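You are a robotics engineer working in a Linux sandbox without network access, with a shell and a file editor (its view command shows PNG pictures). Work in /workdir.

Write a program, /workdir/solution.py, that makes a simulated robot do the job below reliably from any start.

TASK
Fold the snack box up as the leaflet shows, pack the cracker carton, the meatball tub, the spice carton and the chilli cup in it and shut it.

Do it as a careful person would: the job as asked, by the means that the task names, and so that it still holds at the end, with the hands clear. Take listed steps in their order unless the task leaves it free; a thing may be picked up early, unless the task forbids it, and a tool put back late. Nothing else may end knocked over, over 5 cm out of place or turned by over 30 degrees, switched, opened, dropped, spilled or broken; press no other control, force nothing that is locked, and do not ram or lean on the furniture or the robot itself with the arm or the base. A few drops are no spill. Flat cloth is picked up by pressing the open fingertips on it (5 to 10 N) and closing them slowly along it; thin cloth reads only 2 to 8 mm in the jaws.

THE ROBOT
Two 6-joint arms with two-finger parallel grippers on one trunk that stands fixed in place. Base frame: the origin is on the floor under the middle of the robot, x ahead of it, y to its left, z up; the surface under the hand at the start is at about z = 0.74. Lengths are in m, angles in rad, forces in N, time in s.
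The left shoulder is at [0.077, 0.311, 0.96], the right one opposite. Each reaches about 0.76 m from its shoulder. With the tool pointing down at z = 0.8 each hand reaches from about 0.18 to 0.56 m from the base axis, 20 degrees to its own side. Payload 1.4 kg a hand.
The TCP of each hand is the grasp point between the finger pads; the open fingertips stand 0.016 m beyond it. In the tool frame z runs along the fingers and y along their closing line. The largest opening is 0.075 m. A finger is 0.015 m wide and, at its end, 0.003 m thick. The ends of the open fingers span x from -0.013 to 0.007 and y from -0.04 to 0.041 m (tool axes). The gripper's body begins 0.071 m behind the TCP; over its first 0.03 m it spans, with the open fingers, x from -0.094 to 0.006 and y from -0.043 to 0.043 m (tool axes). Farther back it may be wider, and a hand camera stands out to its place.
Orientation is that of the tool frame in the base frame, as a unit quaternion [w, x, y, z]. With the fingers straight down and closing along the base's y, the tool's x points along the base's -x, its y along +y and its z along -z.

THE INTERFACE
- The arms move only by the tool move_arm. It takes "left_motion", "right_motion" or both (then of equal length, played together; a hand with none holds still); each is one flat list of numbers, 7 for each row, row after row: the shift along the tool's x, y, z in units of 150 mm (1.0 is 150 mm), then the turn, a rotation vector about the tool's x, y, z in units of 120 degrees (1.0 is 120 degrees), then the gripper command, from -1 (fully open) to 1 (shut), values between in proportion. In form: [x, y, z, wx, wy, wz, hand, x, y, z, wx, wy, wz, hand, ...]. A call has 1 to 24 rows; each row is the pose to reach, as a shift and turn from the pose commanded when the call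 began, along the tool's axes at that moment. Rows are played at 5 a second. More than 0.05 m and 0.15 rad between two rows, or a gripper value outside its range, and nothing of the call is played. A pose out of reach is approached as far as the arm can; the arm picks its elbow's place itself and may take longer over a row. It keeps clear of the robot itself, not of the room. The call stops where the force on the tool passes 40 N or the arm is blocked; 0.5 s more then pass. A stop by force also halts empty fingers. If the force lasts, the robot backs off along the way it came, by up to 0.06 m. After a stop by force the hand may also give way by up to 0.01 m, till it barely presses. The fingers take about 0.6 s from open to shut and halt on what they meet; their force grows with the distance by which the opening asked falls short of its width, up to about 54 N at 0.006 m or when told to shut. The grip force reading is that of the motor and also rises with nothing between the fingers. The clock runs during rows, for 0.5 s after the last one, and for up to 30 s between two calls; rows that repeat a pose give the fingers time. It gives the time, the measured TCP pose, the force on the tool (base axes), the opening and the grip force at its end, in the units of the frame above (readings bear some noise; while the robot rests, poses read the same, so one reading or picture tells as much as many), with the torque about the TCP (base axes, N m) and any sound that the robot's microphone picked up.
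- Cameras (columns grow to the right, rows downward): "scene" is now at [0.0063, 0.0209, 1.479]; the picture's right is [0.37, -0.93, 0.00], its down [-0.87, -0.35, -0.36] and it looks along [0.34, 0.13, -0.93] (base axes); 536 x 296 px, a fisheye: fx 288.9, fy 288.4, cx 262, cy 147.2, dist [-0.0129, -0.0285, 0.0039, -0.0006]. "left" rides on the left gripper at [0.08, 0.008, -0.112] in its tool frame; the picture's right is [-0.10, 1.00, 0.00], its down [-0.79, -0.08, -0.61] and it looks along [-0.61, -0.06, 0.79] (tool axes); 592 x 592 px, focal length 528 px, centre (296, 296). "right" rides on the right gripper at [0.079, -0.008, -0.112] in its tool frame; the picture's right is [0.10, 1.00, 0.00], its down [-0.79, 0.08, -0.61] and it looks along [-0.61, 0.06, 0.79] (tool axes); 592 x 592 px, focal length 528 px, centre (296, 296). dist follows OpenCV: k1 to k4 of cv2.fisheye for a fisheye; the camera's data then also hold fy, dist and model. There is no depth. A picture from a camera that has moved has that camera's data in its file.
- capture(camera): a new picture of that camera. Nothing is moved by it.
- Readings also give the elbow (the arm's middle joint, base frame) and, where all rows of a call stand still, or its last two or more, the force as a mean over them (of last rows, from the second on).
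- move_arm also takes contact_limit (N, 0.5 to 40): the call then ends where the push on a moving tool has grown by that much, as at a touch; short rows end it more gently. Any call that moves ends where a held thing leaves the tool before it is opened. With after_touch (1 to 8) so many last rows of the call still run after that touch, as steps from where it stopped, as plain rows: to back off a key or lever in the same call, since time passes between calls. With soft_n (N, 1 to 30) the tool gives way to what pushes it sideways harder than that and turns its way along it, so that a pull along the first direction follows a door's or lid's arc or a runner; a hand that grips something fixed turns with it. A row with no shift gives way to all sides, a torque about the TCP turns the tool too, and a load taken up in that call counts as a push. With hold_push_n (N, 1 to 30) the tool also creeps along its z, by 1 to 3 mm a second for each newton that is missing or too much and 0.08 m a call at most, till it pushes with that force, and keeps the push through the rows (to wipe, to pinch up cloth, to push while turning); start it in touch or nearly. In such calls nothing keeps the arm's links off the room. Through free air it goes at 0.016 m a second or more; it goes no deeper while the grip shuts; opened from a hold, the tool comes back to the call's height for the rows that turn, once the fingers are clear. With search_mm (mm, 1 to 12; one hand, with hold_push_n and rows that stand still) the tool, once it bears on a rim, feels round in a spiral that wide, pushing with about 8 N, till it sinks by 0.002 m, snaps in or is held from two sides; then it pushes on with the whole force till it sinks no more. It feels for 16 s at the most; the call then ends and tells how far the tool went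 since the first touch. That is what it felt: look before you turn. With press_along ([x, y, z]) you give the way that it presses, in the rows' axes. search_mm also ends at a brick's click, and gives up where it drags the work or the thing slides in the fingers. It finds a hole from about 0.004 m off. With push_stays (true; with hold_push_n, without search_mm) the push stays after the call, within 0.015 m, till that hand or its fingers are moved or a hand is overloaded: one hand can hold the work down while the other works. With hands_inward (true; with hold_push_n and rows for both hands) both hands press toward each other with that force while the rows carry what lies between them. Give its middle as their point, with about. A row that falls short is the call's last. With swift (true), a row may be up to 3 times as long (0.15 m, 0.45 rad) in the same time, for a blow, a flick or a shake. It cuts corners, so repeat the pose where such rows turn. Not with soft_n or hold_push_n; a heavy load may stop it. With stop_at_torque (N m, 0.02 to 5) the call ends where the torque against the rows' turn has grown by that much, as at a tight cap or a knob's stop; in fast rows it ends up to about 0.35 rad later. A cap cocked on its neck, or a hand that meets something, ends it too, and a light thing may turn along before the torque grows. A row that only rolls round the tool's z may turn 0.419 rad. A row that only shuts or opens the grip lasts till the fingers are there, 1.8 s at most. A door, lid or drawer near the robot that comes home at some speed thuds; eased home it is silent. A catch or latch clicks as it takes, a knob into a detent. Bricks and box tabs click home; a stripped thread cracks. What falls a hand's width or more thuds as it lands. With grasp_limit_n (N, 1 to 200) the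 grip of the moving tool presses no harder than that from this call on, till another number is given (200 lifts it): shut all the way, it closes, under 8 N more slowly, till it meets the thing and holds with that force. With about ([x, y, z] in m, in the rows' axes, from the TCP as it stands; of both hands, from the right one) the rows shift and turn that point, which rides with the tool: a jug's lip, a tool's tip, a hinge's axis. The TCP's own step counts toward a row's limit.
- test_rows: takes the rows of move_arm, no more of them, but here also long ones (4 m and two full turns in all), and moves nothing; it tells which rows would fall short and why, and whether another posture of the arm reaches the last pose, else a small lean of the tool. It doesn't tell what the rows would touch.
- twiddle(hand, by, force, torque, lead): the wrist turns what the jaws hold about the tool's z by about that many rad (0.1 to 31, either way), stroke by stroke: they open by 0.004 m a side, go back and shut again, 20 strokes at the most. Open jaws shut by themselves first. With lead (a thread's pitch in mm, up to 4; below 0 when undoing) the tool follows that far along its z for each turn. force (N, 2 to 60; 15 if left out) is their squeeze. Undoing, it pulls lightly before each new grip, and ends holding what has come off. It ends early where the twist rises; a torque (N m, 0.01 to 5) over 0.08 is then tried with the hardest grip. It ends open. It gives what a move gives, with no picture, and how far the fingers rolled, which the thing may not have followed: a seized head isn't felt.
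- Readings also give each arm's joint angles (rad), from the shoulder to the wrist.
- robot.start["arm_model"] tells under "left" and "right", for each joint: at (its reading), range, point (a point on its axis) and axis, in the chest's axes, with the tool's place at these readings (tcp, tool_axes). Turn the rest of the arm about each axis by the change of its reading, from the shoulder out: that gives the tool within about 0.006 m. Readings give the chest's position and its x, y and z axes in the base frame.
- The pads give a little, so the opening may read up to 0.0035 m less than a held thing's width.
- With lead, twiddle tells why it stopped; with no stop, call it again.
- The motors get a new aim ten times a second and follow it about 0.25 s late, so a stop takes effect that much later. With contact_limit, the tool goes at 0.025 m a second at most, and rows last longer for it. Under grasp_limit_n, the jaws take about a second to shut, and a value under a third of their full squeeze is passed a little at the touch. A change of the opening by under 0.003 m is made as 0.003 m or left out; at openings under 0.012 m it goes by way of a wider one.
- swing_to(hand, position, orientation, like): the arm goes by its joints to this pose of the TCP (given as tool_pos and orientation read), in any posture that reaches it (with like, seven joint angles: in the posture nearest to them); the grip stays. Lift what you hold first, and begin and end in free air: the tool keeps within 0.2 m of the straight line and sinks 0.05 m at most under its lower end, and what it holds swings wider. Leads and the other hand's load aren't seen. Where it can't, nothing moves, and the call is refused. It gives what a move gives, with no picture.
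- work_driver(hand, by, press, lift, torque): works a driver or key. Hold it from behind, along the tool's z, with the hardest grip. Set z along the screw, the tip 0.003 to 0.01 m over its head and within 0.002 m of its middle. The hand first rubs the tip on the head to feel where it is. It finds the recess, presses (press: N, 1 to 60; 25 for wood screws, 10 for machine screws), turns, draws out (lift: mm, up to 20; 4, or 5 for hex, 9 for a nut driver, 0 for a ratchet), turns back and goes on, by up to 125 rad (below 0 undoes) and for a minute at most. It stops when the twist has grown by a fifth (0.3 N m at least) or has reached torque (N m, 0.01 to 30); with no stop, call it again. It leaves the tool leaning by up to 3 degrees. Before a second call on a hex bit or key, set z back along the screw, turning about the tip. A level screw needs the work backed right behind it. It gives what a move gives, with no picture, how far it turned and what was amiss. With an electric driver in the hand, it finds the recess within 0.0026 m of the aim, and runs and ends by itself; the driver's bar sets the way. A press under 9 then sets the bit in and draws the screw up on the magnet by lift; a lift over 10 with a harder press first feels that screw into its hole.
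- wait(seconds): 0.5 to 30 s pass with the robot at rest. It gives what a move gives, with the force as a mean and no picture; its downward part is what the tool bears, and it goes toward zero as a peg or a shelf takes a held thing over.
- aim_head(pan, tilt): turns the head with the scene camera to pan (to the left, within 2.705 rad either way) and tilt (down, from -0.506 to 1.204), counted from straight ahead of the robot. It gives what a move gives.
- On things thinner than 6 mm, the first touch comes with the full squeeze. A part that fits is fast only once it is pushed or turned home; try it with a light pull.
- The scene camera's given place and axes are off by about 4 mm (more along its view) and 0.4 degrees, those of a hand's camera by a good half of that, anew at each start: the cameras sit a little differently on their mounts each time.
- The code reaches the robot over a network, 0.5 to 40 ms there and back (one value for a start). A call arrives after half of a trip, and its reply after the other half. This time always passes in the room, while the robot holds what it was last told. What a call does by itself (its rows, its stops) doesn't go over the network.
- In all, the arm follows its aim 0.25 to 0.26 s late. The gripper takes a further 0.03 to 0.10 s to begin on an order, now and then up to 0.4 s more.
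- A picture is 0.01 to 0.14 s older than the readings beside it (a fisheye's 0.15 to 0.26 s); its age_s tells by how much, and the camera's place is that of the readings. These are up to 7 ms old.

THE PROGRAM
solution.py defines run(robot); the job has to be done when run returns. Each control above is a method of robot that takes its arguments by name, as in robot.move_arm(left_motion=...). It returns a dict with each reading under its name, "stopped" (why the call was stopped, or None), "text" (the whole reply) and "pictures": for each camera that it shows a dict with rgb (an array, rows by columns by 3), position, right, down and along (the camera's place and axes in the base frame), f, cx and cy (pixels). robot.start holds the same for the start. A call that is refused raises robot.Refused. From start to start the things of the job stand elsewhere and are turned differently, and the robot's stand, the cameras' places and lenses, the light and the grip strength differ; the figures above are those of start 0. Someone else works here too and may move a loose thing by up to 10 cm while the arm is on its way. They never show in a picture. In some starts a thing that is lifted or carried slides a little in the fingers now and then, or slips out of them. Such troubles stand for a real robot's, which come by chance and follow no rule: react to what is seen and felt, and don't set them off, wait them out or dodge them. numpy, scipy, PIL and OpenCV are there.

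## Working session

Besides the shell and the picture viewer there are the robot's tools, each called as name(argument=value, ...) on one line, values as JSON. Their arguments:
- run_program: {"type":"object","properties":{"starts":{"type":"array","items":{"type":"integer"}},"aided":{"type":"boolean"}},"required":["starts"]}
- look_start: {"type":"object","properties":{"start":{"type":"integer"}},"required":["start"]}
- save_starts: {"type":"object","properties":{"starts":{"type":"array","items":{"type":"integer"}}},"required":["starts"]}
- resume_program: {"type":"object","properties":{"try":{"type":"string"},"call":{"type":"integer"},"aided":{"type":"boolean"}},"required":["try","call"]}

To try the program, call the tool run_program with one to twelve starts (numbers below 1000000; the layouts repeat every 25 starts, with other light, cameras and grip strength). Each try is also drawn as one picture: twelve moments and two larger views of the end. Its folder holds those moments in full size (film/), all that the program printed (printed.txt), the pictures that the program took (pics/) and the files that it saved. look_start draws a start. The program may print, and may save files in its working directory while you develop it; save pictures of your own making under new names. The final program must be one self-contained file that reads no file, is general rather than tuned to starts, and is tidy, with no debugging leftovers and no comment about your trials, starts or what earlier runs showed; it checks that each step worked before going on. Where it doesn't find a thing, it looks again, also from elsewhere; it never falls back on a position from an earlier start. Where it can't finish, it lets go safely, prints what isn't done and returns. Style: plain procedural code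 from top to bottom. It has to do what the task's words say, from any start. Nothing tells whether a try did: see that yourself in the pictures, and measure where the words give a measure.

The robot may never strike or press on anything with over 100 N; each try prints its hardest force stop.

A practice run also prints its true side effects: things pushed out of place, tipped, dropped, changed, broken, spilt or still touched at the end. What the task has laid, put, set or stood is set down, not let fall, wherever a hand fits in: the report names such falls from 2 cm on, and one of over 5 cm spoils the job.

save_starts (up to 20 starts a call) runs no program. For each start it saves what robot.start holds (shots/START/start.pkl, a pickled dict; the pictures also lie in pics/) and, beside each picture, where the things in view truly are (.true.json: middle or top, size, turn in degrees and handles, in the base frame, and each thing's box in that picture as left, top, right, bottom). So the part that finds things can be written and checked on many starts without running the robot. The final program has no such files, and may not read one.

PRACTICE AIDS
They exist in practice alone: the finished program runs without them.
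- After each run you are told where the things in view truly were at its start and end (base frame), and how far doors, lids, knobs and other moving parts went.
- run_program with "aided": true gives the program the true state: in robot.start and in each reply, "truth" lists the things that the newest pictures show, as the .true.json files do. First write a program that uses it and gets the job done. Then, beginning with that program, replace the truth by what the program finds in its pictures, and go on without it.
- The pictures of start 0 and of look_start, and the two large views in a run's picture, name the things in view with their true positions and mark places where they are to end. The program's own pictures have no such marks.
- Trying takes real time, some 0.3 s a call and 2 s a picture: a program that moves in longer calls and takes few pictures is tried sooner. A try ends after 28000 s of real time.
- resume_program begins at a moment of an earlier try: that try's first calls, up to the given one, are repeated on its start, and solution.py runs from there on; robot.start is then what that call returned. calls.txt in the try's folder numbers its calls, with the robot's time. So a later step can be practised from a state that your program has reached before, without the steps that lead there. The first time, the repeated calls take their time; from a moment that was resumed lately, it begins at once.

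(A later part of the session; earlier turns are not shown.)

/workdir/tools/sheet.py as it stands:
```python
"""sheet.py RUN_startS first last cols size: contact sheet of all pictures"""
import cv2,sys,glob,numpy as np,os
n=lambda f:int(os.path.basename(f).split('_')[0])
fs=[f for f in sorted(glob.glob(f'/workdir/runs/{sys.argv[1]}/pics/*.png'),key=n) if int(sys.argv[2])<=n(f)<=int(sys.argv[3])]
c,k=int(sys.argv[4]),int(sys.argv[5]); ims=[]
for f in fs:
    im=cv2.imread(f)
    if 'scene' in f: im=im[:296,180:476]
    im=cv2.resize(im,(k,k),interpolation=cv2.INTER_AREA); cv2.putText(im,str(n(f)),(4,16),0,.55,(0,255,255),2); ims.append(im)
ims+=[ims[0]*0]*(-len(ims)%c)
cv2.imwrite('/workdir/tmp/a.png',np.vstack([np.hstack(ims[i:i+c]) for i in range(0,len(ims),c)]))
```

run_program(starts=[168,136,137,138,139,140,141,142,144,145,148,171])

```text
start 168: the program ran to its end; ended at 1872 s after 910 calls; force stops 0; side effects: none; picture: runs/141_start168/film.png
truly, at the start (base frame, m): snack box middle [0.496, -0.228, 0.741], turned 167.0 degrees; cracker carton middle [0.488, 0.103, 0.761], turned 96.0 degrees; snack box inside top [0.495, -0.23, 0.743], turned 167.0 degrees; meatball tub middle [0.698, 0.064, 0.762], turned 96.0 degrees; spice carton middle [0.569, 0.051, 0.76], turned 96.0 degrees; chilli cup middle [0.626, 0.133, 0.761], turned 96.0 degrees; snack box right side middle [0.382, -0.203, 0.741], turned to 0.0 degrees (shut 90.0, open 0.0); snack box right back ear middle [0.36, -0.307, 0.741], turned to 0.0 degrees (shut 90.0, open 0.0); snack box right front ear middle [0.406, -0.098, 0.741], turned to -0.0 degrees (shut 90.0, open 0.0); snack box back wall middle [0.473, -0.332, 0.741], turned to -0.0 degrees (shut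 90.0, open 0.0); snack box right lid wing middle [0.347, -0.411, 0.741], turned to 0.0 degrees (shut 90.0, open 0.0); snack box front wall middle [0.519, -0.125, 0.741], turned to -0.0 degrees (shut 90.0, open 0.0); snack box wall top middle [0.525, -0.098, 0.741], turned to -0.0 degrees (shut 90.0, open 0.0); snack box lid middle [0.451, -0.431, 0.741], turned to 0.0 degrees (shut 90.0, open 0.0); snack box inner wall middle [0.531, -0.071, 0.741], turned to 0.0 degrees (shut 90.0, open 0.0); snack box left side middle [0.609, -0.254, 0.741], turned to 0.0 degrees (shut 90.0, open 0.0)
truly, at the end (base frame, m): snack box middle [0.414, -0.149, 0.741], turned -174.0 degrees; cracker carton middle [0.38, -0.188, 0.755], turned 97.0 degrees; snack box inside top [0.415, -0.151, 0.743], turned -174.0 degrees; meatball tub middle [0.457, -0.187, 0.756], turned 76.0 degrees; spice carton middle [0.452, -0.121, 0.754], turned 7.0 degrees; chilli cup middle [0.374, -0.126, 0.755], turned 50.0 degrees
truly, parts that move: snack box right side turns from 90 (shut) to 0 (open) degrees: 0 at the start, 0 to 143.6 on the way, 90.3 at the end; snack box right back ear turns from 90 (shut) to 0 (open) degrees: 0 at the start, -14.1 to 172 on the way, 89.5 at the end; snack box right front ear turns from 90 (shut) to 0 (open) degrees: -0 at the start, -13.9 to 114.5 on the way, 89.6 at the end; snack box back wall turns from 90 (shut) to 0 (open) degrees: -0 at the start, -2.6 to 90.5 on the way, 87.6 at the end; snack box right lid wing turns from 90 (shut) to 0 (open) degrees: 0 at the start, -1.5 to 169.1 on the way, 87.9 at the end; snack box front wall turns from 90 (shut) to 0 (open) degrees: -0 at the start, -2 to 91 on the way, 89.4 at the end; snack box wall top turns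 from 90 (shut) to 0 (open) degrees: -0 at the start, -0.4 to 97 on the way, 88.2 at the end; snack box lid turns from 90 (shut) to 0 (open) degrees: 0 at the start, -0.6 to 95 on the way, 94.9 at the end
The box is folded, packed and shut.

start 136: the program ran to its end; ended at 1895 s after 915 calls; force stops 0; side effects: none; picture: runs/141_start136/film.png
truly, at the start (base frame, m): snack box middle [0.398, -0.169, 0.741], turned 176.0 degrees; cracker carton middle [0.569, 0.106, 0.761], turned -114.0 degrees; snack box inside top [0.398, -0.171, 0.743], turned 176.0 degrees; meatball tub middle [0.406, 0.244, 0.762], turned -114.0 degrees; spice carton middle [0.525, 0.191, 0.76], turned -114.0 degrees; chilli cup middle [0.435, 0.149, 0.761], turned -114.0 degrees; snack box right side middle [0.282, -0.161, 0.741], turned to 0.0 degrees (shut 90.0, open 0.0); snack box right front ear middle [0.29, -0.053, 0.741], turned to -0.0 degrees (shut 90.0, open 0.0); snack box front wall middle [0.406, -0.063, 0.741], turned to -0.0 degrees (shut 90.0, open 0.0); snack box wall top middle [0.408, -0.036, 0.741], turned to -0.0 degrees (shut 90.0, open 0.0); snack box right back ear middle [0.274, -0.266, 0.741], turned to 0.0 degrees (shut 90.0, open 0.0); snack box inner wall middle [0.41, -0.008, 0.741], turned to -0.0 degrees (shut 90.0, open 0.0); snack box back wall middle [0.39, -0.275, 0.741], turned to -0.0 degrees (shut 90.0, open 0.0); snack box left side middle [0.514, -0.178, 0.741], turned to 0.0 degrees (shut 90.0, open 0.0); snack box left front ear middle [0.521, -0.071, 0.741], turned to -0.0 degrees (shut 90.0, open 0.0); snack box right lid wing middle [0.276, -0.371, 0.741], turned to 0.0 degrees (shut 90.0, open 0.0)
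truly, at the end (base frame, m): snack box middle [0.362, -0.154, 0.741], turned -177.0 degrees; cracker carton middle [0.323, -0.19, 0.755], turned -177.0 degrees; snack box inside top [0.362, -0.156, 0.743], turned -177.0 degrees; meatball tub middle [0.402, -0.189, 0.756], turned -179.0 degrees; spice carton middle [0.402, -0.125, 0.754], turned -177.0 degrees; chilli cup middle [0.323, -0.125, 0.755], turned -164.0 degrees; snack box right back ear middle [0.302, -0.235, 0.766], turned to 89.6 degrees (shut 90.0, open 0.0)
truly, parts that move: snack box right side turns from 90 (shut) to 0 (open) degrees: 0 at the start, 0 to 143.6 on the way, 89.7 at the end; snack box right front ear turns from 90 (shut) to 0 (open) degrees: -0 at the start, -13.9 to 114.2 on the way, 89.6 at the end; snack box front wall turns from 90 (shut) to 0 (open) degrees: -0 at the start, -1.2 to 90.6 on the way, 89.5 at the end; snack box wall top turns from 90 (shut) to 0 (open) degrees: -0 at the start, -0.1 to 97.2 on the way, 82 at the end; snack box right back ear turns from 90 (shut) to 0 (open) degrees: 0 at the start, -14.1 to 172 on the way, 89.6 at the end; snack box inner wall turns from 90 (shut) to 0 (open) degrees: -0 at the start, -0 to 108.5 on the way, 97.1 at the end; snack box back wall turns from 90 (shut) to 0 (open) degrees: -0 at the start, -1.8 to 90.5 on the way, 87.6 at the end; snack box left side turns from 90 (shut) to 0 (open) degrees: 0 at the start, 0 to 143.4 on the way, 91.3 at the end
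The box is folded, packed and shut.

start 137: the program ran to its end; ended at 1988 s after 972 calls; force stops 0; side effects: none; picture: runs/141_start137/film.png
truly, at the start (base frame, m): snack box middle [0.384, -0.107, 0.741], turned 177.0 degrees; cracker carton middle [0.383, 0.253, 0.761], turned 102.0 degrees; snack box inside top [0.384, -0.109, 0.743], turned 177.0 degrees; meatball tub middle [0.596, 0.238, 0.762], turned 102.0 degrees; spice carton middle [0.469, 0.211, 0.76], turned 102.0 degrees; chilli cup middle [0.517, 0.298, 0.761], turned 102.0 degrees; snack box right front ear middle [0.274, 0.006, 0.741], turned to -0.0 degrees (shut 90.0, open 0.0); snack box right side middle [0.268, -0.101, 0.741], turned to 0.0 degrees (shut 90.0, open 0.0); snack box front wall middle [0.39, -0.001, 0.741], turned to -0.0 degrees (shut 90.0, open 0.0); snack box wall top middle [0.392, 0.027, 0.741], turned to -0.0 degrees (shut 90.0, open 0.0); snack box inner wall middle [0.393, 0.054, 0.741], turned to 0.0 degrees (shut 90.0, open 0.0); snack box right back ear middle [0.263, -0.207, 0.741], turned to 0.0 degrees (shut 90.0, open 0.0); snack box back wall middle [0.379, -0.213, 0.741], turned to -0.0 degrees (shut 90.0, open 0.0); goods board middle [0.491, 0.251, 0.746], turned 102.0 degrees; snack box left front ear middle [0.506, -0.006, 0.741], turned to -0.0 degrees (shut 90.0, open 0.0); snack box left side middle [0.5, -0.113, 0.741], turned to 0.0 degrees (shut 90.0, open 0.0)
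truly, at the end (base frame, m): snack box middle [0.313, -0.133, 0.741], turned -178.0 degrees; cracker carton middle [0.273, -0.178, 0.755], turned 92.0 degrees; snack box inside top [0.313, -0.135, 0.743], turned -178.0 degrees; meatball tub middle [0.354, -0.18, 0.756], turned -24.0 degrees; spice carton middle [0.351, -0.114, 0.754], turned 94.0 degrees; chilli cup middle [0.27, -0.123, 0.755], turned 107.0 degrees; goods board middle [0.491, 0.251, 0.746], turned 102.0 degrees; snack box right back ear middle [0.252, -0.214, 0.766], turned to 89.5 degrees (shut 90.0, open 0.0)
truly, parts that move: snack box right front ear turns from 90 (shut) to 0 (open) degrees: -0 at the start, -8.8 to 116 on the way, 89.6 at the end; snack box right side turns from 90 (shut) to 0 (open) degrees: 0 at the start, 0 to 140.9 on the way, 89.7 at the end; snack box front wall turns from 90 (shut) to 0 (open) degrees: -0 at the start, -0.7 to 90.7 on the way, 89.4 at the end; snack box wall top turns from 90 (shut) to 0 (open) degrees: -0 at the start, -0.1 to 97.4 on the way, 88.4 at the end; snack box inner wall turns from 90 (shut) to 0 (open) degrees: 0 at the start, 0 to 107.5 on the way, 90.8 at the end; snack box right back ear turns from 90 (shut) to 0 (open) degrees: 0 at the start, -8.9 to 172 on the way, 89.5 at the end; snack box back wall turns from 90 (shut) to 0 (open) degrees: -0 at the start, -2.3 to 90.5 on the way, 87.6 at the end; snack box left front ear turns from 90 (shut) to 0 (open) degrees: -0 at the start, -12.1 to 116.1 on the way, 89.6 at the end
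Trying again: the flap does not go in
The box is folded, packed and shut.

start 138: the program ran to its end; ended at 1824 s after 894 calls; force stops 0; side effects: none; picture: runs/141_start138/film.png
truly, at the start (base frame, m): snack box middle [0.393, -0.144, 0.741], turned -154.0 degrees; cracker carton middle [0.358, 0.18, 0.761], turned 125.0 degrees; snack box inside top [0.393, -0.145, 0.743], turned -154.0 degrees; meatball tub middle [0.56, 0.249, 0.762], turned 125.0 degrees; spice carton middle [0.454, 0.174, 0.76], turned 125.0 degrees; chilli cup middle [0.464, 0.273, 0.761], turned 125.0 degrees; snack box right front ear middle [0.241, -0.098, 0.741], turned to -0.0 degrees (shut 90.0, open 0.0); goods board middle [0.458, 0.22, 0.746], turned 125.0 degrees; snack box wall top middle [0.333, -0.023, 0.741], turned to -0.0 degrees (shut 90.0, open 0.0); snack box front wall middle [0.346, -0.048, 0.741], turned to -0.0 degrees (shut 90.0, open 0.0); snack box inner wall middle [0.321, 0.001, 0.741], turned to 0.0 degrees (shut 90.0, open 0.0); snack box right side middle [0.288, -0.195, 0.741], turned to 0.0 degrees (shut 90.0, open 0.0); snack box left front ear middle [0.449, 0.004, 0.741], turned to -0.0 degrees (shut 90.0, open 0.0); snack box right back ear middle [0.335, -0.29, 0.741], turned to 0.0 degrees (shut 90.0, open 0.0); snack box left side middle [0.497, -0.093, 0.741], turned to 0.0 degrees (shut 90.0, open 0.0); snack box back wall middle [0.439, -0.239, 0.741], turned to -0.0 degrees (shut 90.0, open 0.0)
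truly, at the end (base frame, m): snack box middle [0.373, -0.17, 0.741], turned -176.0 degrees; cracker carton middle [0.337, -0.204, 0.755], turned 94.0 degrees; snack box inside top [0.373, -0.171, 0.743], turned -176.0 degrees; meatball tub middle [0.408, -0.205, 0.756], turned 77.0 degrees; spice carton middle [0.41, -0.142, 0.754], turned 94.0 degrees; chilli cup middle [0.332, -0.145, 0.755], turned 62.0 degrees; goods board middle [0.458, 0.22, 0.746], turned 125.0 degrees; snack box right back ear middle [0.314, -0.252, 0.766], turned to 89.5 degrees (shut 90.0, open 0.0)
truly, parts that move: snack box right front ear turns from 90 (shut) to 0 (open) degrees: -0 at the start, -10 to 115.4 on the way, 89.6 at the end; snack box wall top turns from 90 (shut) to 0 (open) degrees: -0 at the start, -0.2 to 97.5 on the way, 85.4 at the end; snack box front wall turns from 90 (shut) to 0 (open) degrees: -0 at the start, -1.6 to 90.9 on the way, 89.4 at the end; snack box inner wall turns from 90 (shut) to 0 (open) degrees: 0 at the start, 0 to 109 on the way, 93.9 at the end; snack box right side turns from 90 (shut) to 0 (open) degrees: 0 at the start, 0 to 141.5 on the way, 89.7 at the end; snack box left front ear turns from 90 (shut) to 0 (open) degrees: -0 at the start, -11.2 to 116.6 on the way, 89.6 at the end; snack box right back ear turns from 90 (shut) to 0 (open) degrees: 0 at the start, -10.1 to 172 on the way, 89.5 at the end; snack box left side turns from 90 (shut) to 0 (open) degrees: 0 at the start, 0 to 142.4 on the way, 90.5 at the end
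The box is folded, packed and shut.

start 139: the program ran to its end; ended at 1875 s after 912 calls; force stops 0; side effects: none; picture: runs/141_start139/film.png
truly, at the start (base frame, m): snack box middle [0.461, -0.065, 0.742], turned -166.0 degrees; cracker carton middle [0.386, 0.268, 0.761], turned 76.0 degrees; snack box inside top [0.461, -0.066, 0.743], turned -166.0 degrees; meatball tub middle [0.57, 0.159, 0.763], turned 76.0 degrees; spice carton middle [0.444, 0.191, 0.761], turned 76.0 degrees; chilli cup middle [0.526, 0.247, 0.761], turned 76.0 degrees; snack box right front ear middle [0.322, 0.012, 0.742], turned to -0.0 degrees (shut 90.0, open 0.0); snack box right side middle [0.348, -0.092, 0.742], turned to -0.0 degrees (shut 90.0, open 0.0); snack box front wall middle [0.435, 0.039, 0.742], turned to -0.0 degrees (shut 90.0, open 0.0); snack box wall top middle [0.429, 0.066, 0.742], turned to -0.0 degrees (shut 90.0, open 0.0); snack box right back ear middle [0.373, -0.195, 0.742], turned to 0.0 degrees (shut 90.0, open 0.0); snack box inner wall middle [0.422, 0.092, 0.742], turned to -0.0 degrees (shut 90.0, open 0.0); goods board middle [0.482, 0.217, 0.746], turned 76.0 degrees; snack box back wall middle [0.486, -0.168, 0.742], turned to 0.0 degrees (shut 90.0, open 0.0); snack box left front ear middle [0.548, 0.067, 0.742], turned to 0.0 degrees (shut 90.0, open 0.0); snack box right lid wing middle [0.408, -0.294, 0.742], turned to -0.0 degrees (shut 90.0, open 0.0)
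truly, at the end (base frame, m): snack box middle [0.38, -0.146, 0.741], turned -177.0 degrees; cracker carton middle [0.343, -0.179, 0.755], turned -86.0 degrees; snack box inside top [0.38, -0.148, 0.743], turned -177.0 degrees; meatball tub middle [0.42, -0.182, 0.756], turned 29.0 degrees; spice carton middle [0.419, -0.122, 0.754], turned 94.0 degrees; chilli cup middle [0.34, -0.119, 0.755], turned 11.0 degrees; snack box right back ear middle [0.32, -0.228, 0.766], turned to 89.5 degrees (shut 90.0, open 0.0); goods board middle [0.482, 0.217, 0.746], turned 76.0 degrees
truly, parts that move: snack box right front ear turns from 90 (shut) to 0 (open) degrees: -0 at the start, -10.8 to 115.1 on the way, 89.6 at the end; snack box right side turns from 90 (shut) to 0 (open) degrees: -0 at the start, -0 to 142 on the way, 89.7 at the end; snack box front wall turns from 90 (shut) to 0 (open) degrees: -0 at the start, -1.5 to 90.7 on the way, 89.5 at the end; snack box wall top turns from 90 (shut) to 0 (open) degrees: -0 at the start, -0.1 to 98.3 on the way, 83.3 at the end; snack box right back ear turns from 90 (shut) to 0 (open) degrees: 0 at the start, -11 to 172 on the way, 89.5 at the end; snack box inner wall turns from 90 (shut) to 0 (open) degrees: -0 at the start, -0 to 106.1 on the way, 95.9 at the end; snack box back wall turns from 90 (shut) to 0 (open) degrees: 0 at the start, -2.3 to 90.5 on the way, 87.6 at the end; snack box left front ear turns from 90 (shut) to 0 (open) degrees: 0 at the start, -11.6 to 116 on the way, 89.6 at the end
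The box is folded, packed and shut.

start 140: the program ran to its end; ended at 1833 s after 902 calls; force stops 0; side effects: none; picture: runs/141_start140/film.png
truly, at the start (base frame, m): snack box middle [0.413, -0.307, 0.741], turned 157.0 degrees; cracker carton middle [0.474, -0.013, 0.761], turned -169.0 degrees; snack box inside top [0.412, -0.308, 0.743], turned 157.0 degrees; meatball tub middle [0.495, 0.199, 0.762], turned -169.0 degrees; spice carton middle [0.519, 0.072, 0.76], turned -169.0 degrees; chilli cup middle [0.433, 0.122, 0.761], turned -169.0 degrees; snack box right side middle [0.306, -0.262, 0.741], turned to 0.0 degrees (shut 90.0, open 0.0); snack box right front ear middle [0.348, -0.163, 0.741], turned to -0.0 degrees (shut 90.0, open 0.0); snack box front wall middle [0.454, -0.209, 0.741], turned to -0.0 degrees (shut 90.0, open 0.0); snack box right back ear middle [0.265, -0.359, 0.741], turned to 0.0 degrees (shut 90.0, open 0.0); snack box wall top middle [0.465, -0.183, 0.741], turned to -0.0 degrees (shut 90.0, open 0.0); snack box inner wall middle [0.476, -0.158, 0.741], turned to 0.0 degrees (shut 90.0, open 0.0); snack box back wall middle [0.372, -0.405, 0.741], turned to -0.0 degrees (shut 90.0, open 0.0); snack box left side middle [0.52, -0.352, 0.741], turned to 0.0 degrees (shut 90.0, open 0.0); snack box left front ear middle [0.562, -0.253, 0.741], turned to -0.0 degrees (shut 90.0, open 0.0); snack box right lid wing middle [0.234, -0.46, 0.741], turned to 0.0 degrees (shut 90.0, open 0.0)
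truly, at the end (base frame, m): snack box middle [0.372, -0.164, 0.741], turned -176.0 degrees; cracker carton middle [0.336, -0.202, 0.755], turned 95.0 degrees; snack box inside top [0.372, -0.166, 0.743], turned -176.0 degrees; meatball tub middle [0.41, -0.199, 0.756], turned 157.0 degrees; spice carton middle [0.411, -0.133, 0.754], turned 95.0 degrees; chilli cup middle [0.333, -0.143, 0.755], turned 143.0 degrees; snack box right back ear middle [0.314, -0.247, 0.766], turned to 89.5 degrees (shut 90.0, open 0.0)
truly, parts that move: snack box right side turns from 90 (shut) to 0 (open) degrees: 0 at the start, 0 to 143.3 on the way, 89.7 at the end; snack box right front ear turns from 90 (shut) to 0 (open) degrees: -0 at the start, -13.3 to 114.8 on the way, 89.6 at the end; snack box front wall turns from 90 (shut) to 0 (open) degrees: -0 at the start, -0.9 to 91.3 on the way, 89.4 at the end; snack box right back ear turns from 90 (shut) to 0 (open) degrees: 0 at the start, -13.5 to 172 on the way, 89.5 at the end; snack box wall top turns from 90 (shut) to 0 (open) degrees: -0 at the start, -0.1 to 97 on the way, 85.9 at the end; snack box inner wall turns from 90 (shut) to 0 (open) degrees: 0 at the start, 0 to 109.3 on the way, 93.4 at the end; snack box back wall turns from 90 (shut) to 0 (open) degrees: -0 at the start, -2.3 to 90.6 on the way, 87.6 at the end; snack box left side turns from 90 (shut) to 0 (open) degrees: 0 at the start, 0 to 142.9 on the way, 89.7 at the end
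Trying again: the fingertips did not catch the back ear
The box is folded, packed and shut.

start 141: the program ran to its end; ended at 1849 s after 887 calls; force stops 0; side effects: none; picture: runs/141_start141/film.png
truly, at the start (base frame, m): snack box middle [0.37, -0.137, 0.741], turned 173.0 degrees; cracker carton middle [0.556, 0.17, 0.761], turned -83.0 degrees; snack box inside top [0.369, -0.139, 0.743], turned 173.0 degrees; meatball tub middle [0.346, 0.206, 0.762], turned -83.0 degrees; spice carton middle [0.475, 0.221, 0.76], turned -83.0 degrees; chilli cup middle [0.419, 0.139, 0.761], turned -83.0 degrees; goods board middle [0.449, 0.183, 0.746], turned -83.0 degrees; snack box inner wall middle [0.388, 0.023, 0.741], turned to -0.0 degrees (shut 90.0, open 0.0); snack box right front ear middle [0.267, -0.017, 0.741], turned to -0.0 degrees (shut 90.0, open 0.0); snack box right side middle [0.254, -0.124, 0.741], turned to -0.0 degrees (shut 90.0, open 0.0); snack box wall top middle [0.385, -0.004, 0.741], turned to -0.0 degrees (shut 90.0, open 0.0); snack box front wall middle [0.382, -0.032, 0.741], turned to -0.0 degrees (shut 90.0, open 0.0); snack box right back ear middle [0.242, -0.229, 0.741], turned to 0.0 degrees (shut 90.0, open 0.0); snack box back wall middle [0.358, -0.243, 0.741], turned to -0.0 degrees (shut 90.0, open 0.0); snack box left front ear middle [0.497, -0.044, 0.741], turned to -0.0 degrees (shut 90.0, open 0.0); snack box left side middle [0.485, -0.15, 0.741], turned to 0.0 degrees (shut 90.0, open 0.0)
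truly, at the end (base frame, m): snack box middle [0.375, -0.159, 0.741], turned -176.0 degrees; cracker carton middle [0.337, -0.195, 0.755], turned -86.0 degrees; snack box inside top [0.375, -0.161, 0.743], turned -176.0 degrees; meatball tub middle [0.413, -0.195, 0.756], turned -113.0 degrees; spice carton middle [0.413, -0.131, 0.754], turned -177.0 degrees; chilli cup middle [0.335, -0.134, 0.755], turned -134.0 degrees; snack box right back ear middle [0.316, -0.241, 0.766], turned to 89.6 degrees (shut 90.0, open 0.0); goods board middle [0.449, 0.183, 0.746], turned -83.0 degrees
truly, parts that move: snack box inner wall turns from 90 (shut) to 0 (open) degrees: -0 at the start, -0 to 108.7 on the way, 97.2 at the end; snack box right front ear turns from 90 (shut) to 0 (open) degrees: -0 at the start, -13 to 115.1 on the way, 89.6 at the end; snack box right side turns from 90 (shut) to 0 (open) degrees: -0 at the start, -0 to 143.1 on the way, 89.7 at the end; snack box wall top turns from 90 (shut) to 0 (open) degrees: -0 at the start, -0.1 to 96.4 on the way, 81.9 at the end; snack box front wall turns from 90 (shut) to 0 (open) degrees: -0 at the start, -1.5 to 91 on the way, 89.5 at the end; snack box right back ear turns from 90 (shut) to 0 (open) degrees: 0 at the start, -13.2 to 172 on the way, 89.6 at the end; snack box back wall turns from 90 (shut) to 0 (open) degrees: -0 at the start, -1.9 to 90.5 on the way, 87.6 at the end; snack box left front ear turns from 90 (shut) to 0 (open) degrees: -0 at the start, -11.9 to 115.7 on the way, 89.6 at the end
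The box is folded, packed and shut.

start 142: the program ran to its end; ended at 1887 s after 917 calls; force stops 0; side effects: none; picture: runs/141_start142/film.png
truly, at the start (base frame, m): snack box middle [0.393, -0.135, 0.741], turned 160.0 degrees; cracker carton middle [0.394, 0.13, 0.761], turned 150.0 degrees; snack box inside top [0.392, -0.137, 0.743], turned 160.0 degrees; meatball tub middle [0.547, 0.278, 0.762], turned 150.0 degrees; spice carton middle [0.483, 0.165, 0.76], turned 150.0 degrees; chilli cup middle [0.45, 0.259, 0.761], turned 150.0 degrees; snack box right side middle [0.284, -0.095, 0.741], turned to -0.0 degrees (shut 90.0, open 0.0); snack box right front ear middle [0.321, 0.006, 0.741], turned to -0.0 degrees (shut 90.0, open 0.0); snack box right back ear middle [0.248, -0.194, 0.741], turned to 0.0 degrees (shut 90.0, open 0.0); snack box front wall middle [0.429, -0.035, 0.741], turned to -0.0 degrees (shut 90.0, open 0.0); snack box wall top middle [0.439, -0.009, 0.741], turned to -0.0 degrees (shut 90.0, open 0.0); snack box back wall middle [0.356, -0.235, 0.741], turned to -0.0 degrees (shut 90.0, open 0.0); snack box inner wall middle [0.448, 0.017, 0.741], turned to -0.0 degrees (shut 90.0, open 0.0); snack box right lid wing middle [0.221, -0.296, 0.741], turned to 0.0 degrees (shut 90.0, open 0.0); snack box left side middle [0.502, -0.175, 0.741], turned to 0.0 degrees (shut 90.0, open 0.0); snack box lid middle [0.322, -0.33, 0.741], turned to -0.0 degrees (shut 90.0, open 0.0)
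truly, at the end (base frame, m): snack box middle [0.379, -0.151, 0.741], turned -175.0 degrees; cracker carton middle [0.342, -0.192, 0.755], turned 95.0 degrees; snack box inside top [0.379, -0.153, 0.743], turned -175.0 degrees; meatball tub middle [0.419, -0.19, 0.756], turned 42.0 degrees; spice carton middle [0.416, -0.125, 0.754], turned 95.0 degrees; chilli cup middle [0.334, -0.127, 0.755], turned 177.0 degrees; goods board middle [0.467, 0.209, 0.746], turned 150.0 degrees; snack box right back ear middle [0.321, -0.235, 0.766], turned to 89.5 degrees (shut 90.0, open 0.0)
truly, parts that move: snack box right side turns from 90 (shut) to 0 (open) degrees: -0 at the start, -0 to 142.4 on the way, 89.7 at the end; snack box right front ear turns from 90 (shut) to 0 (open) degrees: -0 at the start, -11.7 to 115.6 on the way, 89.6 at the end; snack box right back ear turns from 90 (shut) to 0 (open) degrees: 0 at the start, -11.9 to 172 on the way, 89.5 at the end; snack box front wall turns from 90 (shut) to 0 (open) degrees: -0 at the start, -0.9 to 91.9 on the way, 89.4 at the end; snack box wall top turns from 90 (shut) to 0 (open) degrees: -0 at the start, -0.1 to 97.5 on the way, 88.1 at the end; snack box back wall turns from 90 (shut) to 0 (open) degrees: -0 at the start, -1.8 to 90.5 on the way, 87.6 at the end; snack box inner wall turns from 90 (shut) to 0 (open) degrees: -0 at the start, -0 to 108.2 on the way, 91.1 at the end; snack box right lid wing turns from 90 (shut) to 0 (open) degrees: 0 at the start, -0.3 to 171.6 on the way, 88.9 at the end
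Trying again: the fingertips did not catch the back ear
The box is folded, packed and shut.

start 144: the program ran to its end; ended at 1937 s after 937 calls; force stops 0; side effects: none; picture: runs/141_start144/film.png
truly, at the start (base frame, m): snack box middle [0.282, -0.237, 0.741], turned 164.0 degrees; cracker carton middle [0.384, 0.095, 0.761], turned 100.0 degrees; snack box inside top [0.282, -0.238, 0.743], turned 164.0 degrees; meatball tub middle [0.596, 0.07, 0.762], turned 100.0 degrees; spice carton middle [0.468, 0.048, 0.76], turned 100.0 degrees; chilli cup middle [0.52, 0.133, 0.761], turned 100.0 degrees; snack box front wall middle [0.311, -0.134, 0.741], turned to -0.0 degrees (shut 90.0, open 0.0); snack box wall top middle [0.318, -0.107, 0.741], turned to -0.0 degrees (shut 90.0, open 0.0); snack box inner wall middle [0.326, -0.081, 0.741], turned to -0.0 degrees (shut 90.0, open 0.0); snack box right front ear middle [0.199, -0.102, 0.741], turned to -0.0 degrees (shut 90.0, open 0.0); snack box left front ear middle [0.423, -0.164, 0.741], turned to -0.0 degrees (shut 90.0, open 0.0); snack box right side middle [0.17, -0.205, 0.741], turned to -0.0 degrees (shut 90.0, open 0.0); snack box left side middle [0.394, -0.268, 0.741], turned to 0.0 degrees (shut 90.0, open 0.0); snack box back wall middle [0.254, -0.339, 0.741], turned to -0.0 degrees (shut 90.0, open 0.0); snack box left back ear middle [0.366, -0.37, 0.741], turned to 0.0 degrees (shut 90.0, open 0.0); snack box lid middle [0.227, -0.436, 0.741], turned to -0.0 degrees (shut 90.0, open 0.0)
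truly, at the end (base frame, m): snack box middle [0.376, -0.165, 0.741], turned -176.0 degrees; cracker carton middle [0.341, -0.207, 0.755], turned 95.0 degrees; snack box inside top [0.376, -0.167, 0.743], turned -176.0 degrees; meatball tub middle [0.417, -0.2, 0.756], turned 46.0 degrees; spice carton middle [0.415, -0.138, 0.754], turned 4.0 degrees; chilli cup middle [0.338, -0.143, 0.755], turned 53.0 degrees; snack box right back ear middle [0.318, -0.248, 0.766], turned to 89.5 degrees (shut 90.0, open 0.0)
truly, parts that move: snack box front wall turns from 90 (shut) to 0 (open) degrees: -0 at the start, -0.5 to 90.6 on the way, 89.4 at the end; snack box wall top turns from 90 (shut) to 0 (open) degrees: -0 at the start, -0.1 to 97.3 on the way, 85.9 at the end; snack box inner wall turns from 90 (shut) to 0 (open) degrees: -0 at the start, -0 to 108.7 on the way, 93.4 at the end; snack box right front ear turns from 90 (shut) to 0 (open) degrees: -0 at the start, -10.6 to 106.8 on the way, 89.6 at the end; snack box left front ear turns from 90 (shut) to 0 (open) degrees: -0 at the start, -12 to 116.1 on the way, 89.6 at the end; snack box right side turns from 90 (shut) to 0 (open) degrees: -0 at the start, -0 to 141.9 on the way, 90.3 at the end; snack box left side turns from 90 (shut) to 0 (open) degrees: 0 at the start, 0 to 142.8 on the way, 91.5 at the end; snack box back wall turns from 90 (shut) to 0 (open) degrees: -0 at the start, -5.6 to 90.5 on the way, 87.6 at the end
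The box is folded, packed and shut.

start 145: the program ran to its end; ended at 1829 s after 900 calls; force stops 0; side effects: none; picture: runs/141_start145/film.png
truly, at the start (base frame, m): snack box middle [0.371, -0.254, 0.741], turned -177.0 degrees; cracker carton middle [0.391, 0.023, 0.761], turned 166.0 degrees; snack box inside top [0.371, -0.256, 0.743], turned -177.0 degrees; meatball tub middle [0.5, 0.207, 0.762], turned 166.0 degrees; spice carton middle [0.468, 0.081, 0.76], turned 166.0 degrees; chilli cup middle [0.411, 0.163, 0.761], turned 166.0 degrees; snack box right front ear middle [0.249, -0.153, 0.741], turned to -0.0 degrees (shut 90.0, open 0.0); snack box front wall middle [0.365, -0.148, 0.741], turned to -0.0 degrees (shut 90.0, open 0.0); snack box wall top middle [0.363, -0.12, 0.741], turned to -0.0 degrees (shut 90.0, open 0.0); snack box right side middle [0.255, -0.26, 0.741], turned to -0.0 degrees (shut 90.0, open 0.0); snack box inner wall middle [0.362, -0.093, 0.741], turned to 0.0 degrees (shut 90.0, open 0.0); snack box left front ear middle [0.481, -0.14, 0.741], turned to -0.0 degrees (shut 90.0, open 0.0); snack box right back ear middle [0.26, -0.366, 0.741], turned to 0.0 degrees (shut 90.0, open 0.0); snack box back wall middle [0.376, -0.36, 0.741], turned to -0.0 degrees (shut 90.0, open 0.0); snack box left side middle [0.487, -0.248, 0.741], turned to 0.0 degrees (shut 90.0, open 0.0); snack box left back ear middle [0.492, -0.353, 0.741], turned to 0.0 degrees (shut 90.0, open 0.0)
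truly, at the end (base frame, m): snack box middle [0.37, -0.152, 0.741], turned -176.0 degrees; cracker carton middle [0.332, -0.19, 0.755], turned 95.0 degrees; snack box inside top [0.37, -0.153, 0.743], turned -176.0 degrees; meatball tub middle [0.407, -0.187, 0.756], turned 102.0 degrees; spice carton middle [0.407, -0.126, 0.754], turned -175.0 degrees; chilli cup middle [0.331, -0.127, 0.755], turned 118.0 degrees; snack box right back ear middle [0.312, -0.235, 0.766], turned to 89.4 degrees (shut 90.0, open 0.0)
truly, parts that move: snack box right front ear turns from 90 (shut) to 0 (open) degrees: -0 at the start, -8.5 to 114.3 on the way, 89.6 at the end; snack box front wall turns from 90 (shut) to 0 (open) degrees: -0 at the start, -1.1 to 91.1 on the way, 89.4 at the end; snack box wall top turns from 90 (shut) to 0 (open) degrees: -0 at the start, -0.1 to 97.3 on the way, 87.9 at the end; snack box right side turns from 90 (shut) to 0 (open) degrees: -0 at the start, -0 to 140.8 on the way, 89.7 at the end; snack box inner wall turns from 90 (shut) to 0 (open) degrees: 0 at the start, 0 to 108.5 on the way, 91.4 at the end; snack box left front ear turns from 90 (shut) to 0 (open) degrees: -0 at the start, -12.2 to 116.7 on the way, 89.6 at the end; snack box right back ear turns from 90 (shut) to 0 (open) degrees: 0 at the start, -8.6 to 172 on the way, 89.4 at the end; snack box back wall turns from 90 (shut) to 0 (open) degrees: -0 at the start, -2.3 to 90.5 on the way, 87.6 at the end
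The box is folded, packed and shut.

start 148: the program ran to its end; ended at 1841 s after 899 calls; force stops 0; side effects: none; picture: runs/141_start148/film.png
truly, at the start (base frame, m): snack box middle [0.412, -0.288, 0.741], turned 179.0 degrees; cracker carton middle [0.489, 0.187, 0.761], turned 2.0 degrees; snack box inside top [0.412, -0.289, 0.743], turned 179.0 degrees; meatball tub middle [0.436, -0.02, 0.762], turned 2.0 degrees; spice carton middle [0.432, 0.11, 0.76], turned 2.0 degrees; chilli cup middle [0.509, 0.048, 0.761], turned 2.0 degrees; snack box right front ear middle [0.299, -0.177, 0.741], turned to -0.0 degrees (shut 90.0, open 0.0); snack box right side middle [0.296, -0.285, 0.741], turned to 0.0 degrees (shut 90.0, open 0.0); snack box front wall middle [0.415, -0.182, 0.741], turned to -0.0 degrees (shut 90.0, open 0.0); snack box wall top middle [0.415, -0.154, 0.741], turned to -0.0 degrees (shut 90.0, open 0.0); snack box inner wall middle [0.416, -0.126, 0.741], turned to 0.0 degrees (shut 90.0, open 0.0); snack box right back ear middle [0.293, -0.391, 0.741], turned to 0.0 degrees (shut 90.0, open 0.0); snack box left front ear middle [0.531, -0.183, 0.741], turned to -0.0 degrees (shut 90.0, open 0.0); snack box back wall middle [0.409, -0.394, 0.741], turned to -0.0 degrees (shut 90.0, open 0.0); snack box left side middle [0.528, -0.291, 0.741], turned to 0.0 degrees (shut 90.0, open 0.0); goods board middle [0.468, 0.081, 0.746], turned 2.0 degrees
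truly, at the end (base frame, m): snack box middle [0.373, -0.164, 0.741], turned -177.0 degrees; cracker carton middle [0.333, -0.203, 0.755], turned -87.0 degrees; snack box inside top [0.373, -0.166, 0.743], turned -177.0 degrees; meatball tub middle [0.411, -0.202, 0.756], turned -32.0 degrees; spice carton middle [0.409, -0.14, 0.754], turned -87.0 degrees; chilli cup middle [0.332, -0.141, 0.755], turned -32.0 degrees; snack box right back ear middle [0.313, -0.246, 0.766], turned to 89.6 degrees (shut 90.0, open 0.0)
truly, parts that move: snack box right front ear turns from 90 (shut) to 0 (open) degrees: -0 at the start, -10.7 to 115.7 on the way, 89.6 at the end; snack box right side turns from 90 (shut) to 0 (open) degrees: 0 at the start, 0 to 141.9 on the way, 89.7 at the end; snack box front wall turns from 90 (shut) to 0 (open) degrees: -0 at the start, -0.1 to 90.9 on the way, 89.5 at the end; snack box wall top turns from 90 (shut) to 0 (open) degrees: -0 at the start, -0.1 to 97.5 on the way, 83.3 at the end; snack box inner wall turns from 90 (shut) to 0 (open) degrees: 0 at the start, 0 to 108.5 on the way, 95.9 at the end; snack box right back ear turns from 90 (shut) to 0 (open) degrees: 0 at the start, -10.9 to 172 on the way, 89.6 at the end; snack box left front ear turns from 90 (shut) to 0 (open) degrees: -0 at the start, -12.4 to 116.5 on the way, 89.6 at the end; snack box back wall turns from 90 (shut) to 0 (open) degrees: -0 at the start, -2.6 to 90.6 on the way, 87.6 at the end
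The box is folded, packed and shut.

start 171: the program ran to its end; ended at 1863 s after 905 calls; force stops 0; side effects: none; picture: runs/141_start171/film.png
truly, at the start (base frame, m): snack box middle [0.438, -0.221, 0.741], turned 169.0 degrees; cracker carton middle [0.441, 0.056, 0.761], turned -162.0 degrees; snack box inside top [0.438, -0.223, 0.743], turned 169.0 degrees; meatball tub middle [0.434, 0.27, 0.762], turned -162.0 degrees; spice carton middle [0.475, 0.146, 0.76], turned -162.0 degrees; chilli cup middle [0.383, 0.185, 0.761], turned -162.0 degrees; snack box right side middle [0.325, -0.198, 0.741], turned to -0.0 degrees (shut 90.0, open 0.0); snack box right front ear middle [0.346, -0.093, 0.741], turned to -0.0 degrees (shut 90.0, open 0.0); snack box right back ear middle [0.304, -0.302, 0.741], turned to 0.0 degrees (shut 90.0, open 0.0); snack box front wall middle [0.459, -0.117, 0.741], turned to -0.0 degrees (shut 90.0, open 0.0); snack box wall top middle [0.465, -0.09, 0.741], turned to -0.0 degrees (shut 90.0, open 0.0); snack box back wall middle [0.417, -0.325, 0.741], turned to -0.0 degrees (shut 90.0, open 0.0); snack box inner wall middle [0.47, -0.063, 0.741], turned to 0.0 degrees (shut 90.0, open 0.0); snack box left side middle [0.552, -0.244, 0.741], turned to 0.0 degrees (shut 90.0, open 0.0); snack box right lid wing middle [0.293, -0.407, 0.741], turned to 0.0 degrees (shut 90.0, open 0.0); snack box left front ear middle [0.573, -0.139, 0.741], turned to -0.0 degrees (shut 90.0, open 0.0)
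truly, at the end (base frame, m): snack box middle [0.418, -0.14, 0.741], turned -175.0 degrees; cracker carton middle [0.382, -0.182, 0.755], turned 96.0 degrees; snack box inside top [0.418, -0.142, 0.743], turned -175.0 degrees; meatball tub middle [0.459, -0.177, 0.756], turned 136.0 degrees; spice carton middle [0.455, -0.113, 0.754], turned 95.0 degrees; chilli cup middle [0.377, -0.114, 0.755], turned 120.0 degrees
truly, parts that move: snack box right side turns from 90 (shut) to 0 (open) degrees: -0 at the start, -0 to 143.1 on the way, 89.7 at the end; snack box right front ear turns from 90 (shut) to 0 (open) degrees: -0 at the start, -13.2 to 107.2 on the way, 89.6 at the end; snack box right back ear turns from 90 (shut) to 0 (open) degrees: 0 at the start, -13.4 to 172 on the way, 89.5 at the end; snack box front wall turns from 90 (shut) to 0 (open) degrees: -0 at the start, -1.9 to 90.9 on the way, 89.4 at the end; snack box wall top turns from 90 (shut) to 0 (open) degrees: -0 at the start, -0.4 to 97.2 on the way, 87.9 at the end; snack box back wall turns from 90 (shut) to 0 (open) degrees: -0 at the start, -2.3 to 90.5 on the way, 87.6 at the end; snack box inner wall turns from 90 (shut) to 0 (open) degrees: 0 at the start, -0.2 to 108.6 on the way, 91.3 at the end; snack box left side turns from 90 (shut) to 0 (open) degrees: 0 at the start, 0 to 142.8 on the way, 89.9 at the end
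The box is folded, packed and shut.
```

```bash
cd /workdir && python tmp/sheet.py 141; cmp solution.py runs/141_start171/solution.py && echo same; grep -nE "open\(|pickle|truth|import os|\.json|start ?[0-9]" solution.py; awk 'length>130' solution.py; cat tmp/sheet.py | head -40
```

```text
runs/141_start136 recoveries 0 ['The box is folded, packed and shut.']
runs/141_start137 recoveries 0 ['Trying again: the flap does not go in', 'The box is folded, packed and shut.']
runs/141_start138 recoveries 0 ['The box is folded, packed and shut.']
runs/141_start139 recoveries 0 ['The box is folded, packed and shut.']
runs/141_start140 recoveries 0 ['Trying again: the fingertips did not catch the back ear', 'The box is folded, packed and shut.']
runs/141_start141 recoveries 0 ['The box is folded, packed and shut.']
runs/141_start142 recoveries 1 ['Trying again: the fingertips did not catch the back ear', 'The box is folded, packed and shut.']
runs/141_start144 recoveries 1 ['The box is folded, packed and shut.']
runs/141_start145 recoveries 0 ['The box is folded, packed and shut.']
runs/141_start148 recoveries 0 ['The box is folded, packed and shut.']
runs/141_start168 recoveries 0 ['The box is folded, packed and shut.']
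runs/141_start171 recoveries 0 ['The box is folded, packed and shut.']
same
from PIL import Image, ImageDraw
import glob, sys
run=sys.argv[1]; ims=[]
for d in sorted(glob.glob(f'runs/{run}_start*')):
    f=sorted(glob.glob(d+'/pics/*scene.png'), key=lambda p:int(p.split('/')[-1].split('_')[0]))[-1]
    im=Image.open(f).convert('RGB'); ImageDraw.Draw(im).text((4,4),d.split('start')[-1],fill=(255,255,0)); ims.append(im)
    print(d, 'recoveries', open(d+'/calls.txt').read().count('swing_to')//2-1, [l[:90] for l in open(d+'/printed.txt').read().splitlines()])
w,h=ims[0].size
sheet=Image.new('RGB',(3*w,(len(ims)+2)//3*h))
for i,im in enumerate(ims): sheet.paste(im.resize((w,h)),((i%3)*w,(i//3)*h))
sheet.save(f'tmp/sheet{run}.png')
```

View /workdir/tmp/sheet141.png

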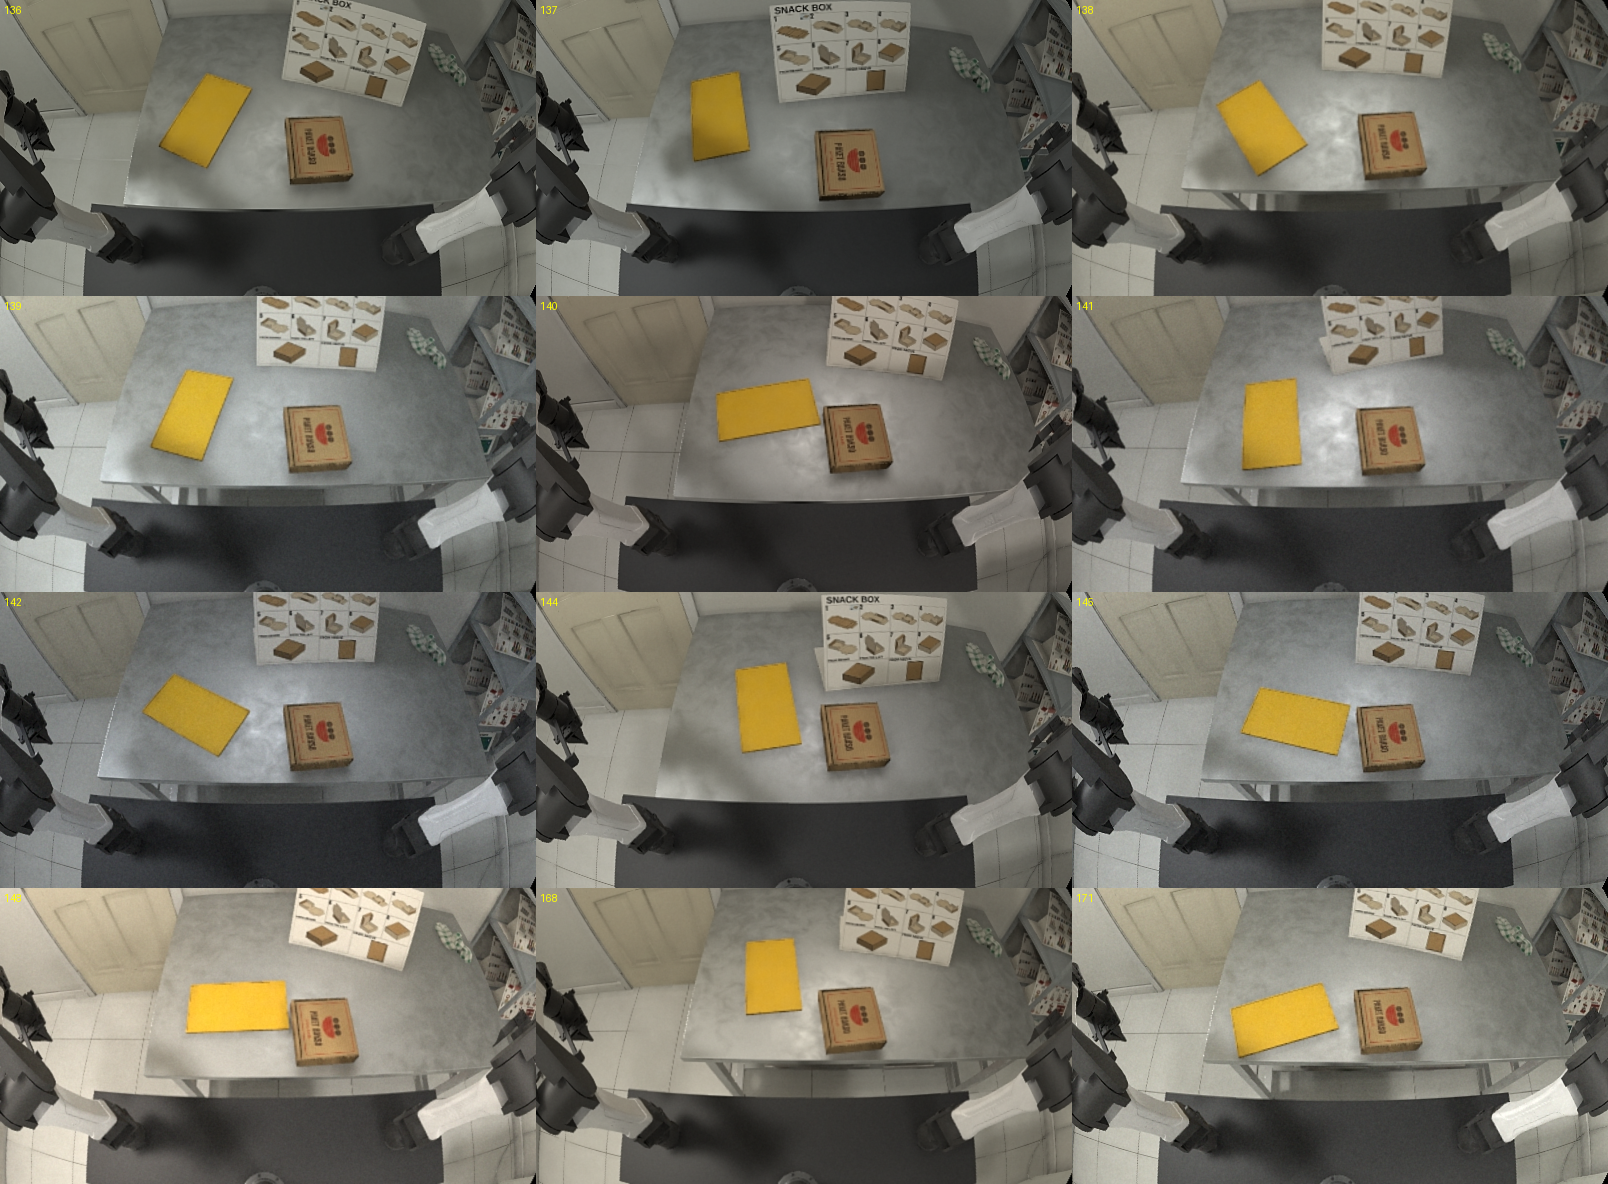

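View /workdir/runs/141_start137/film.png

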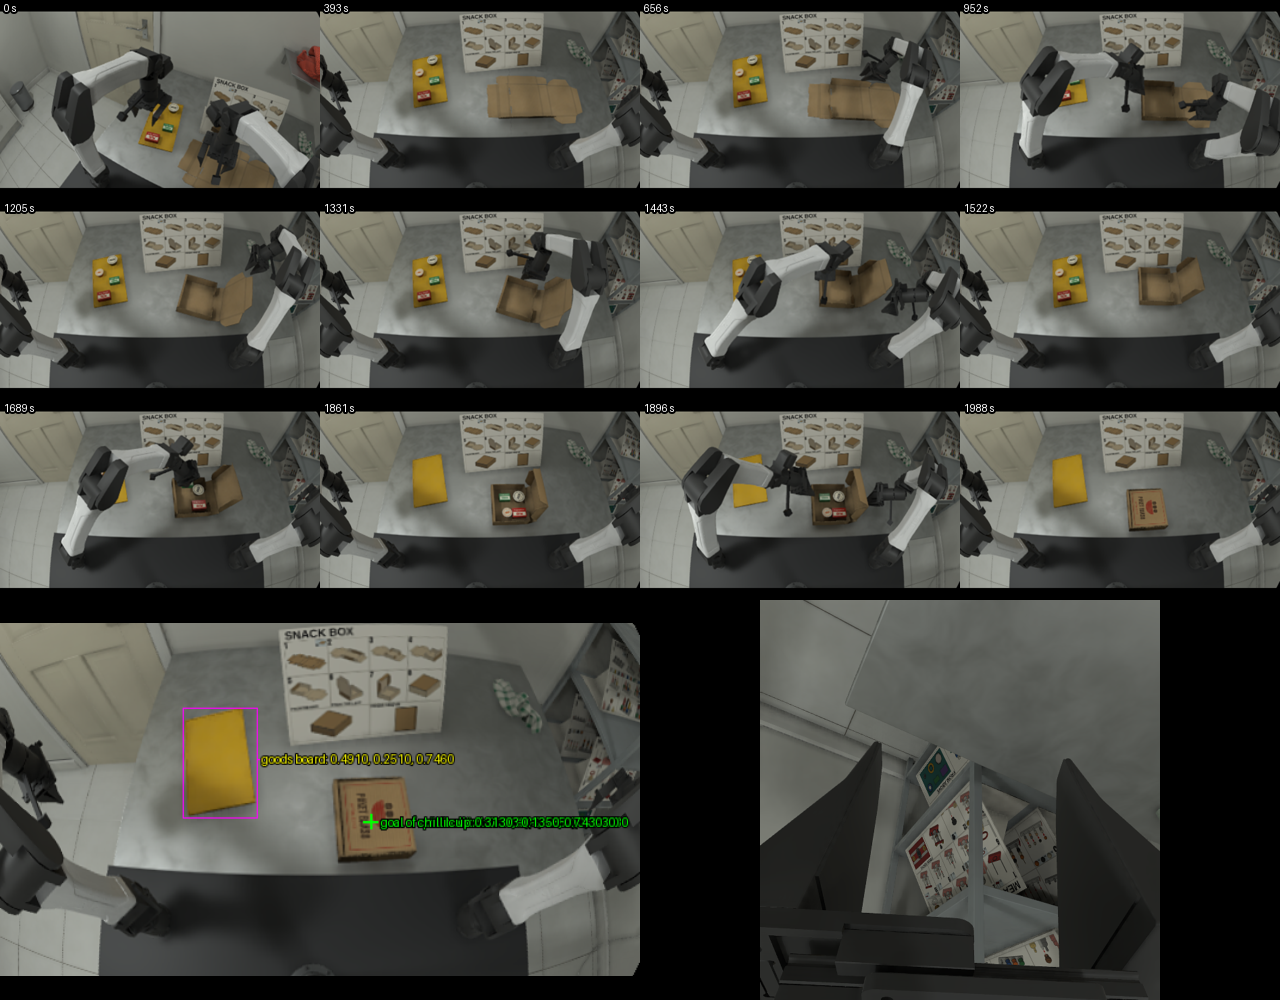

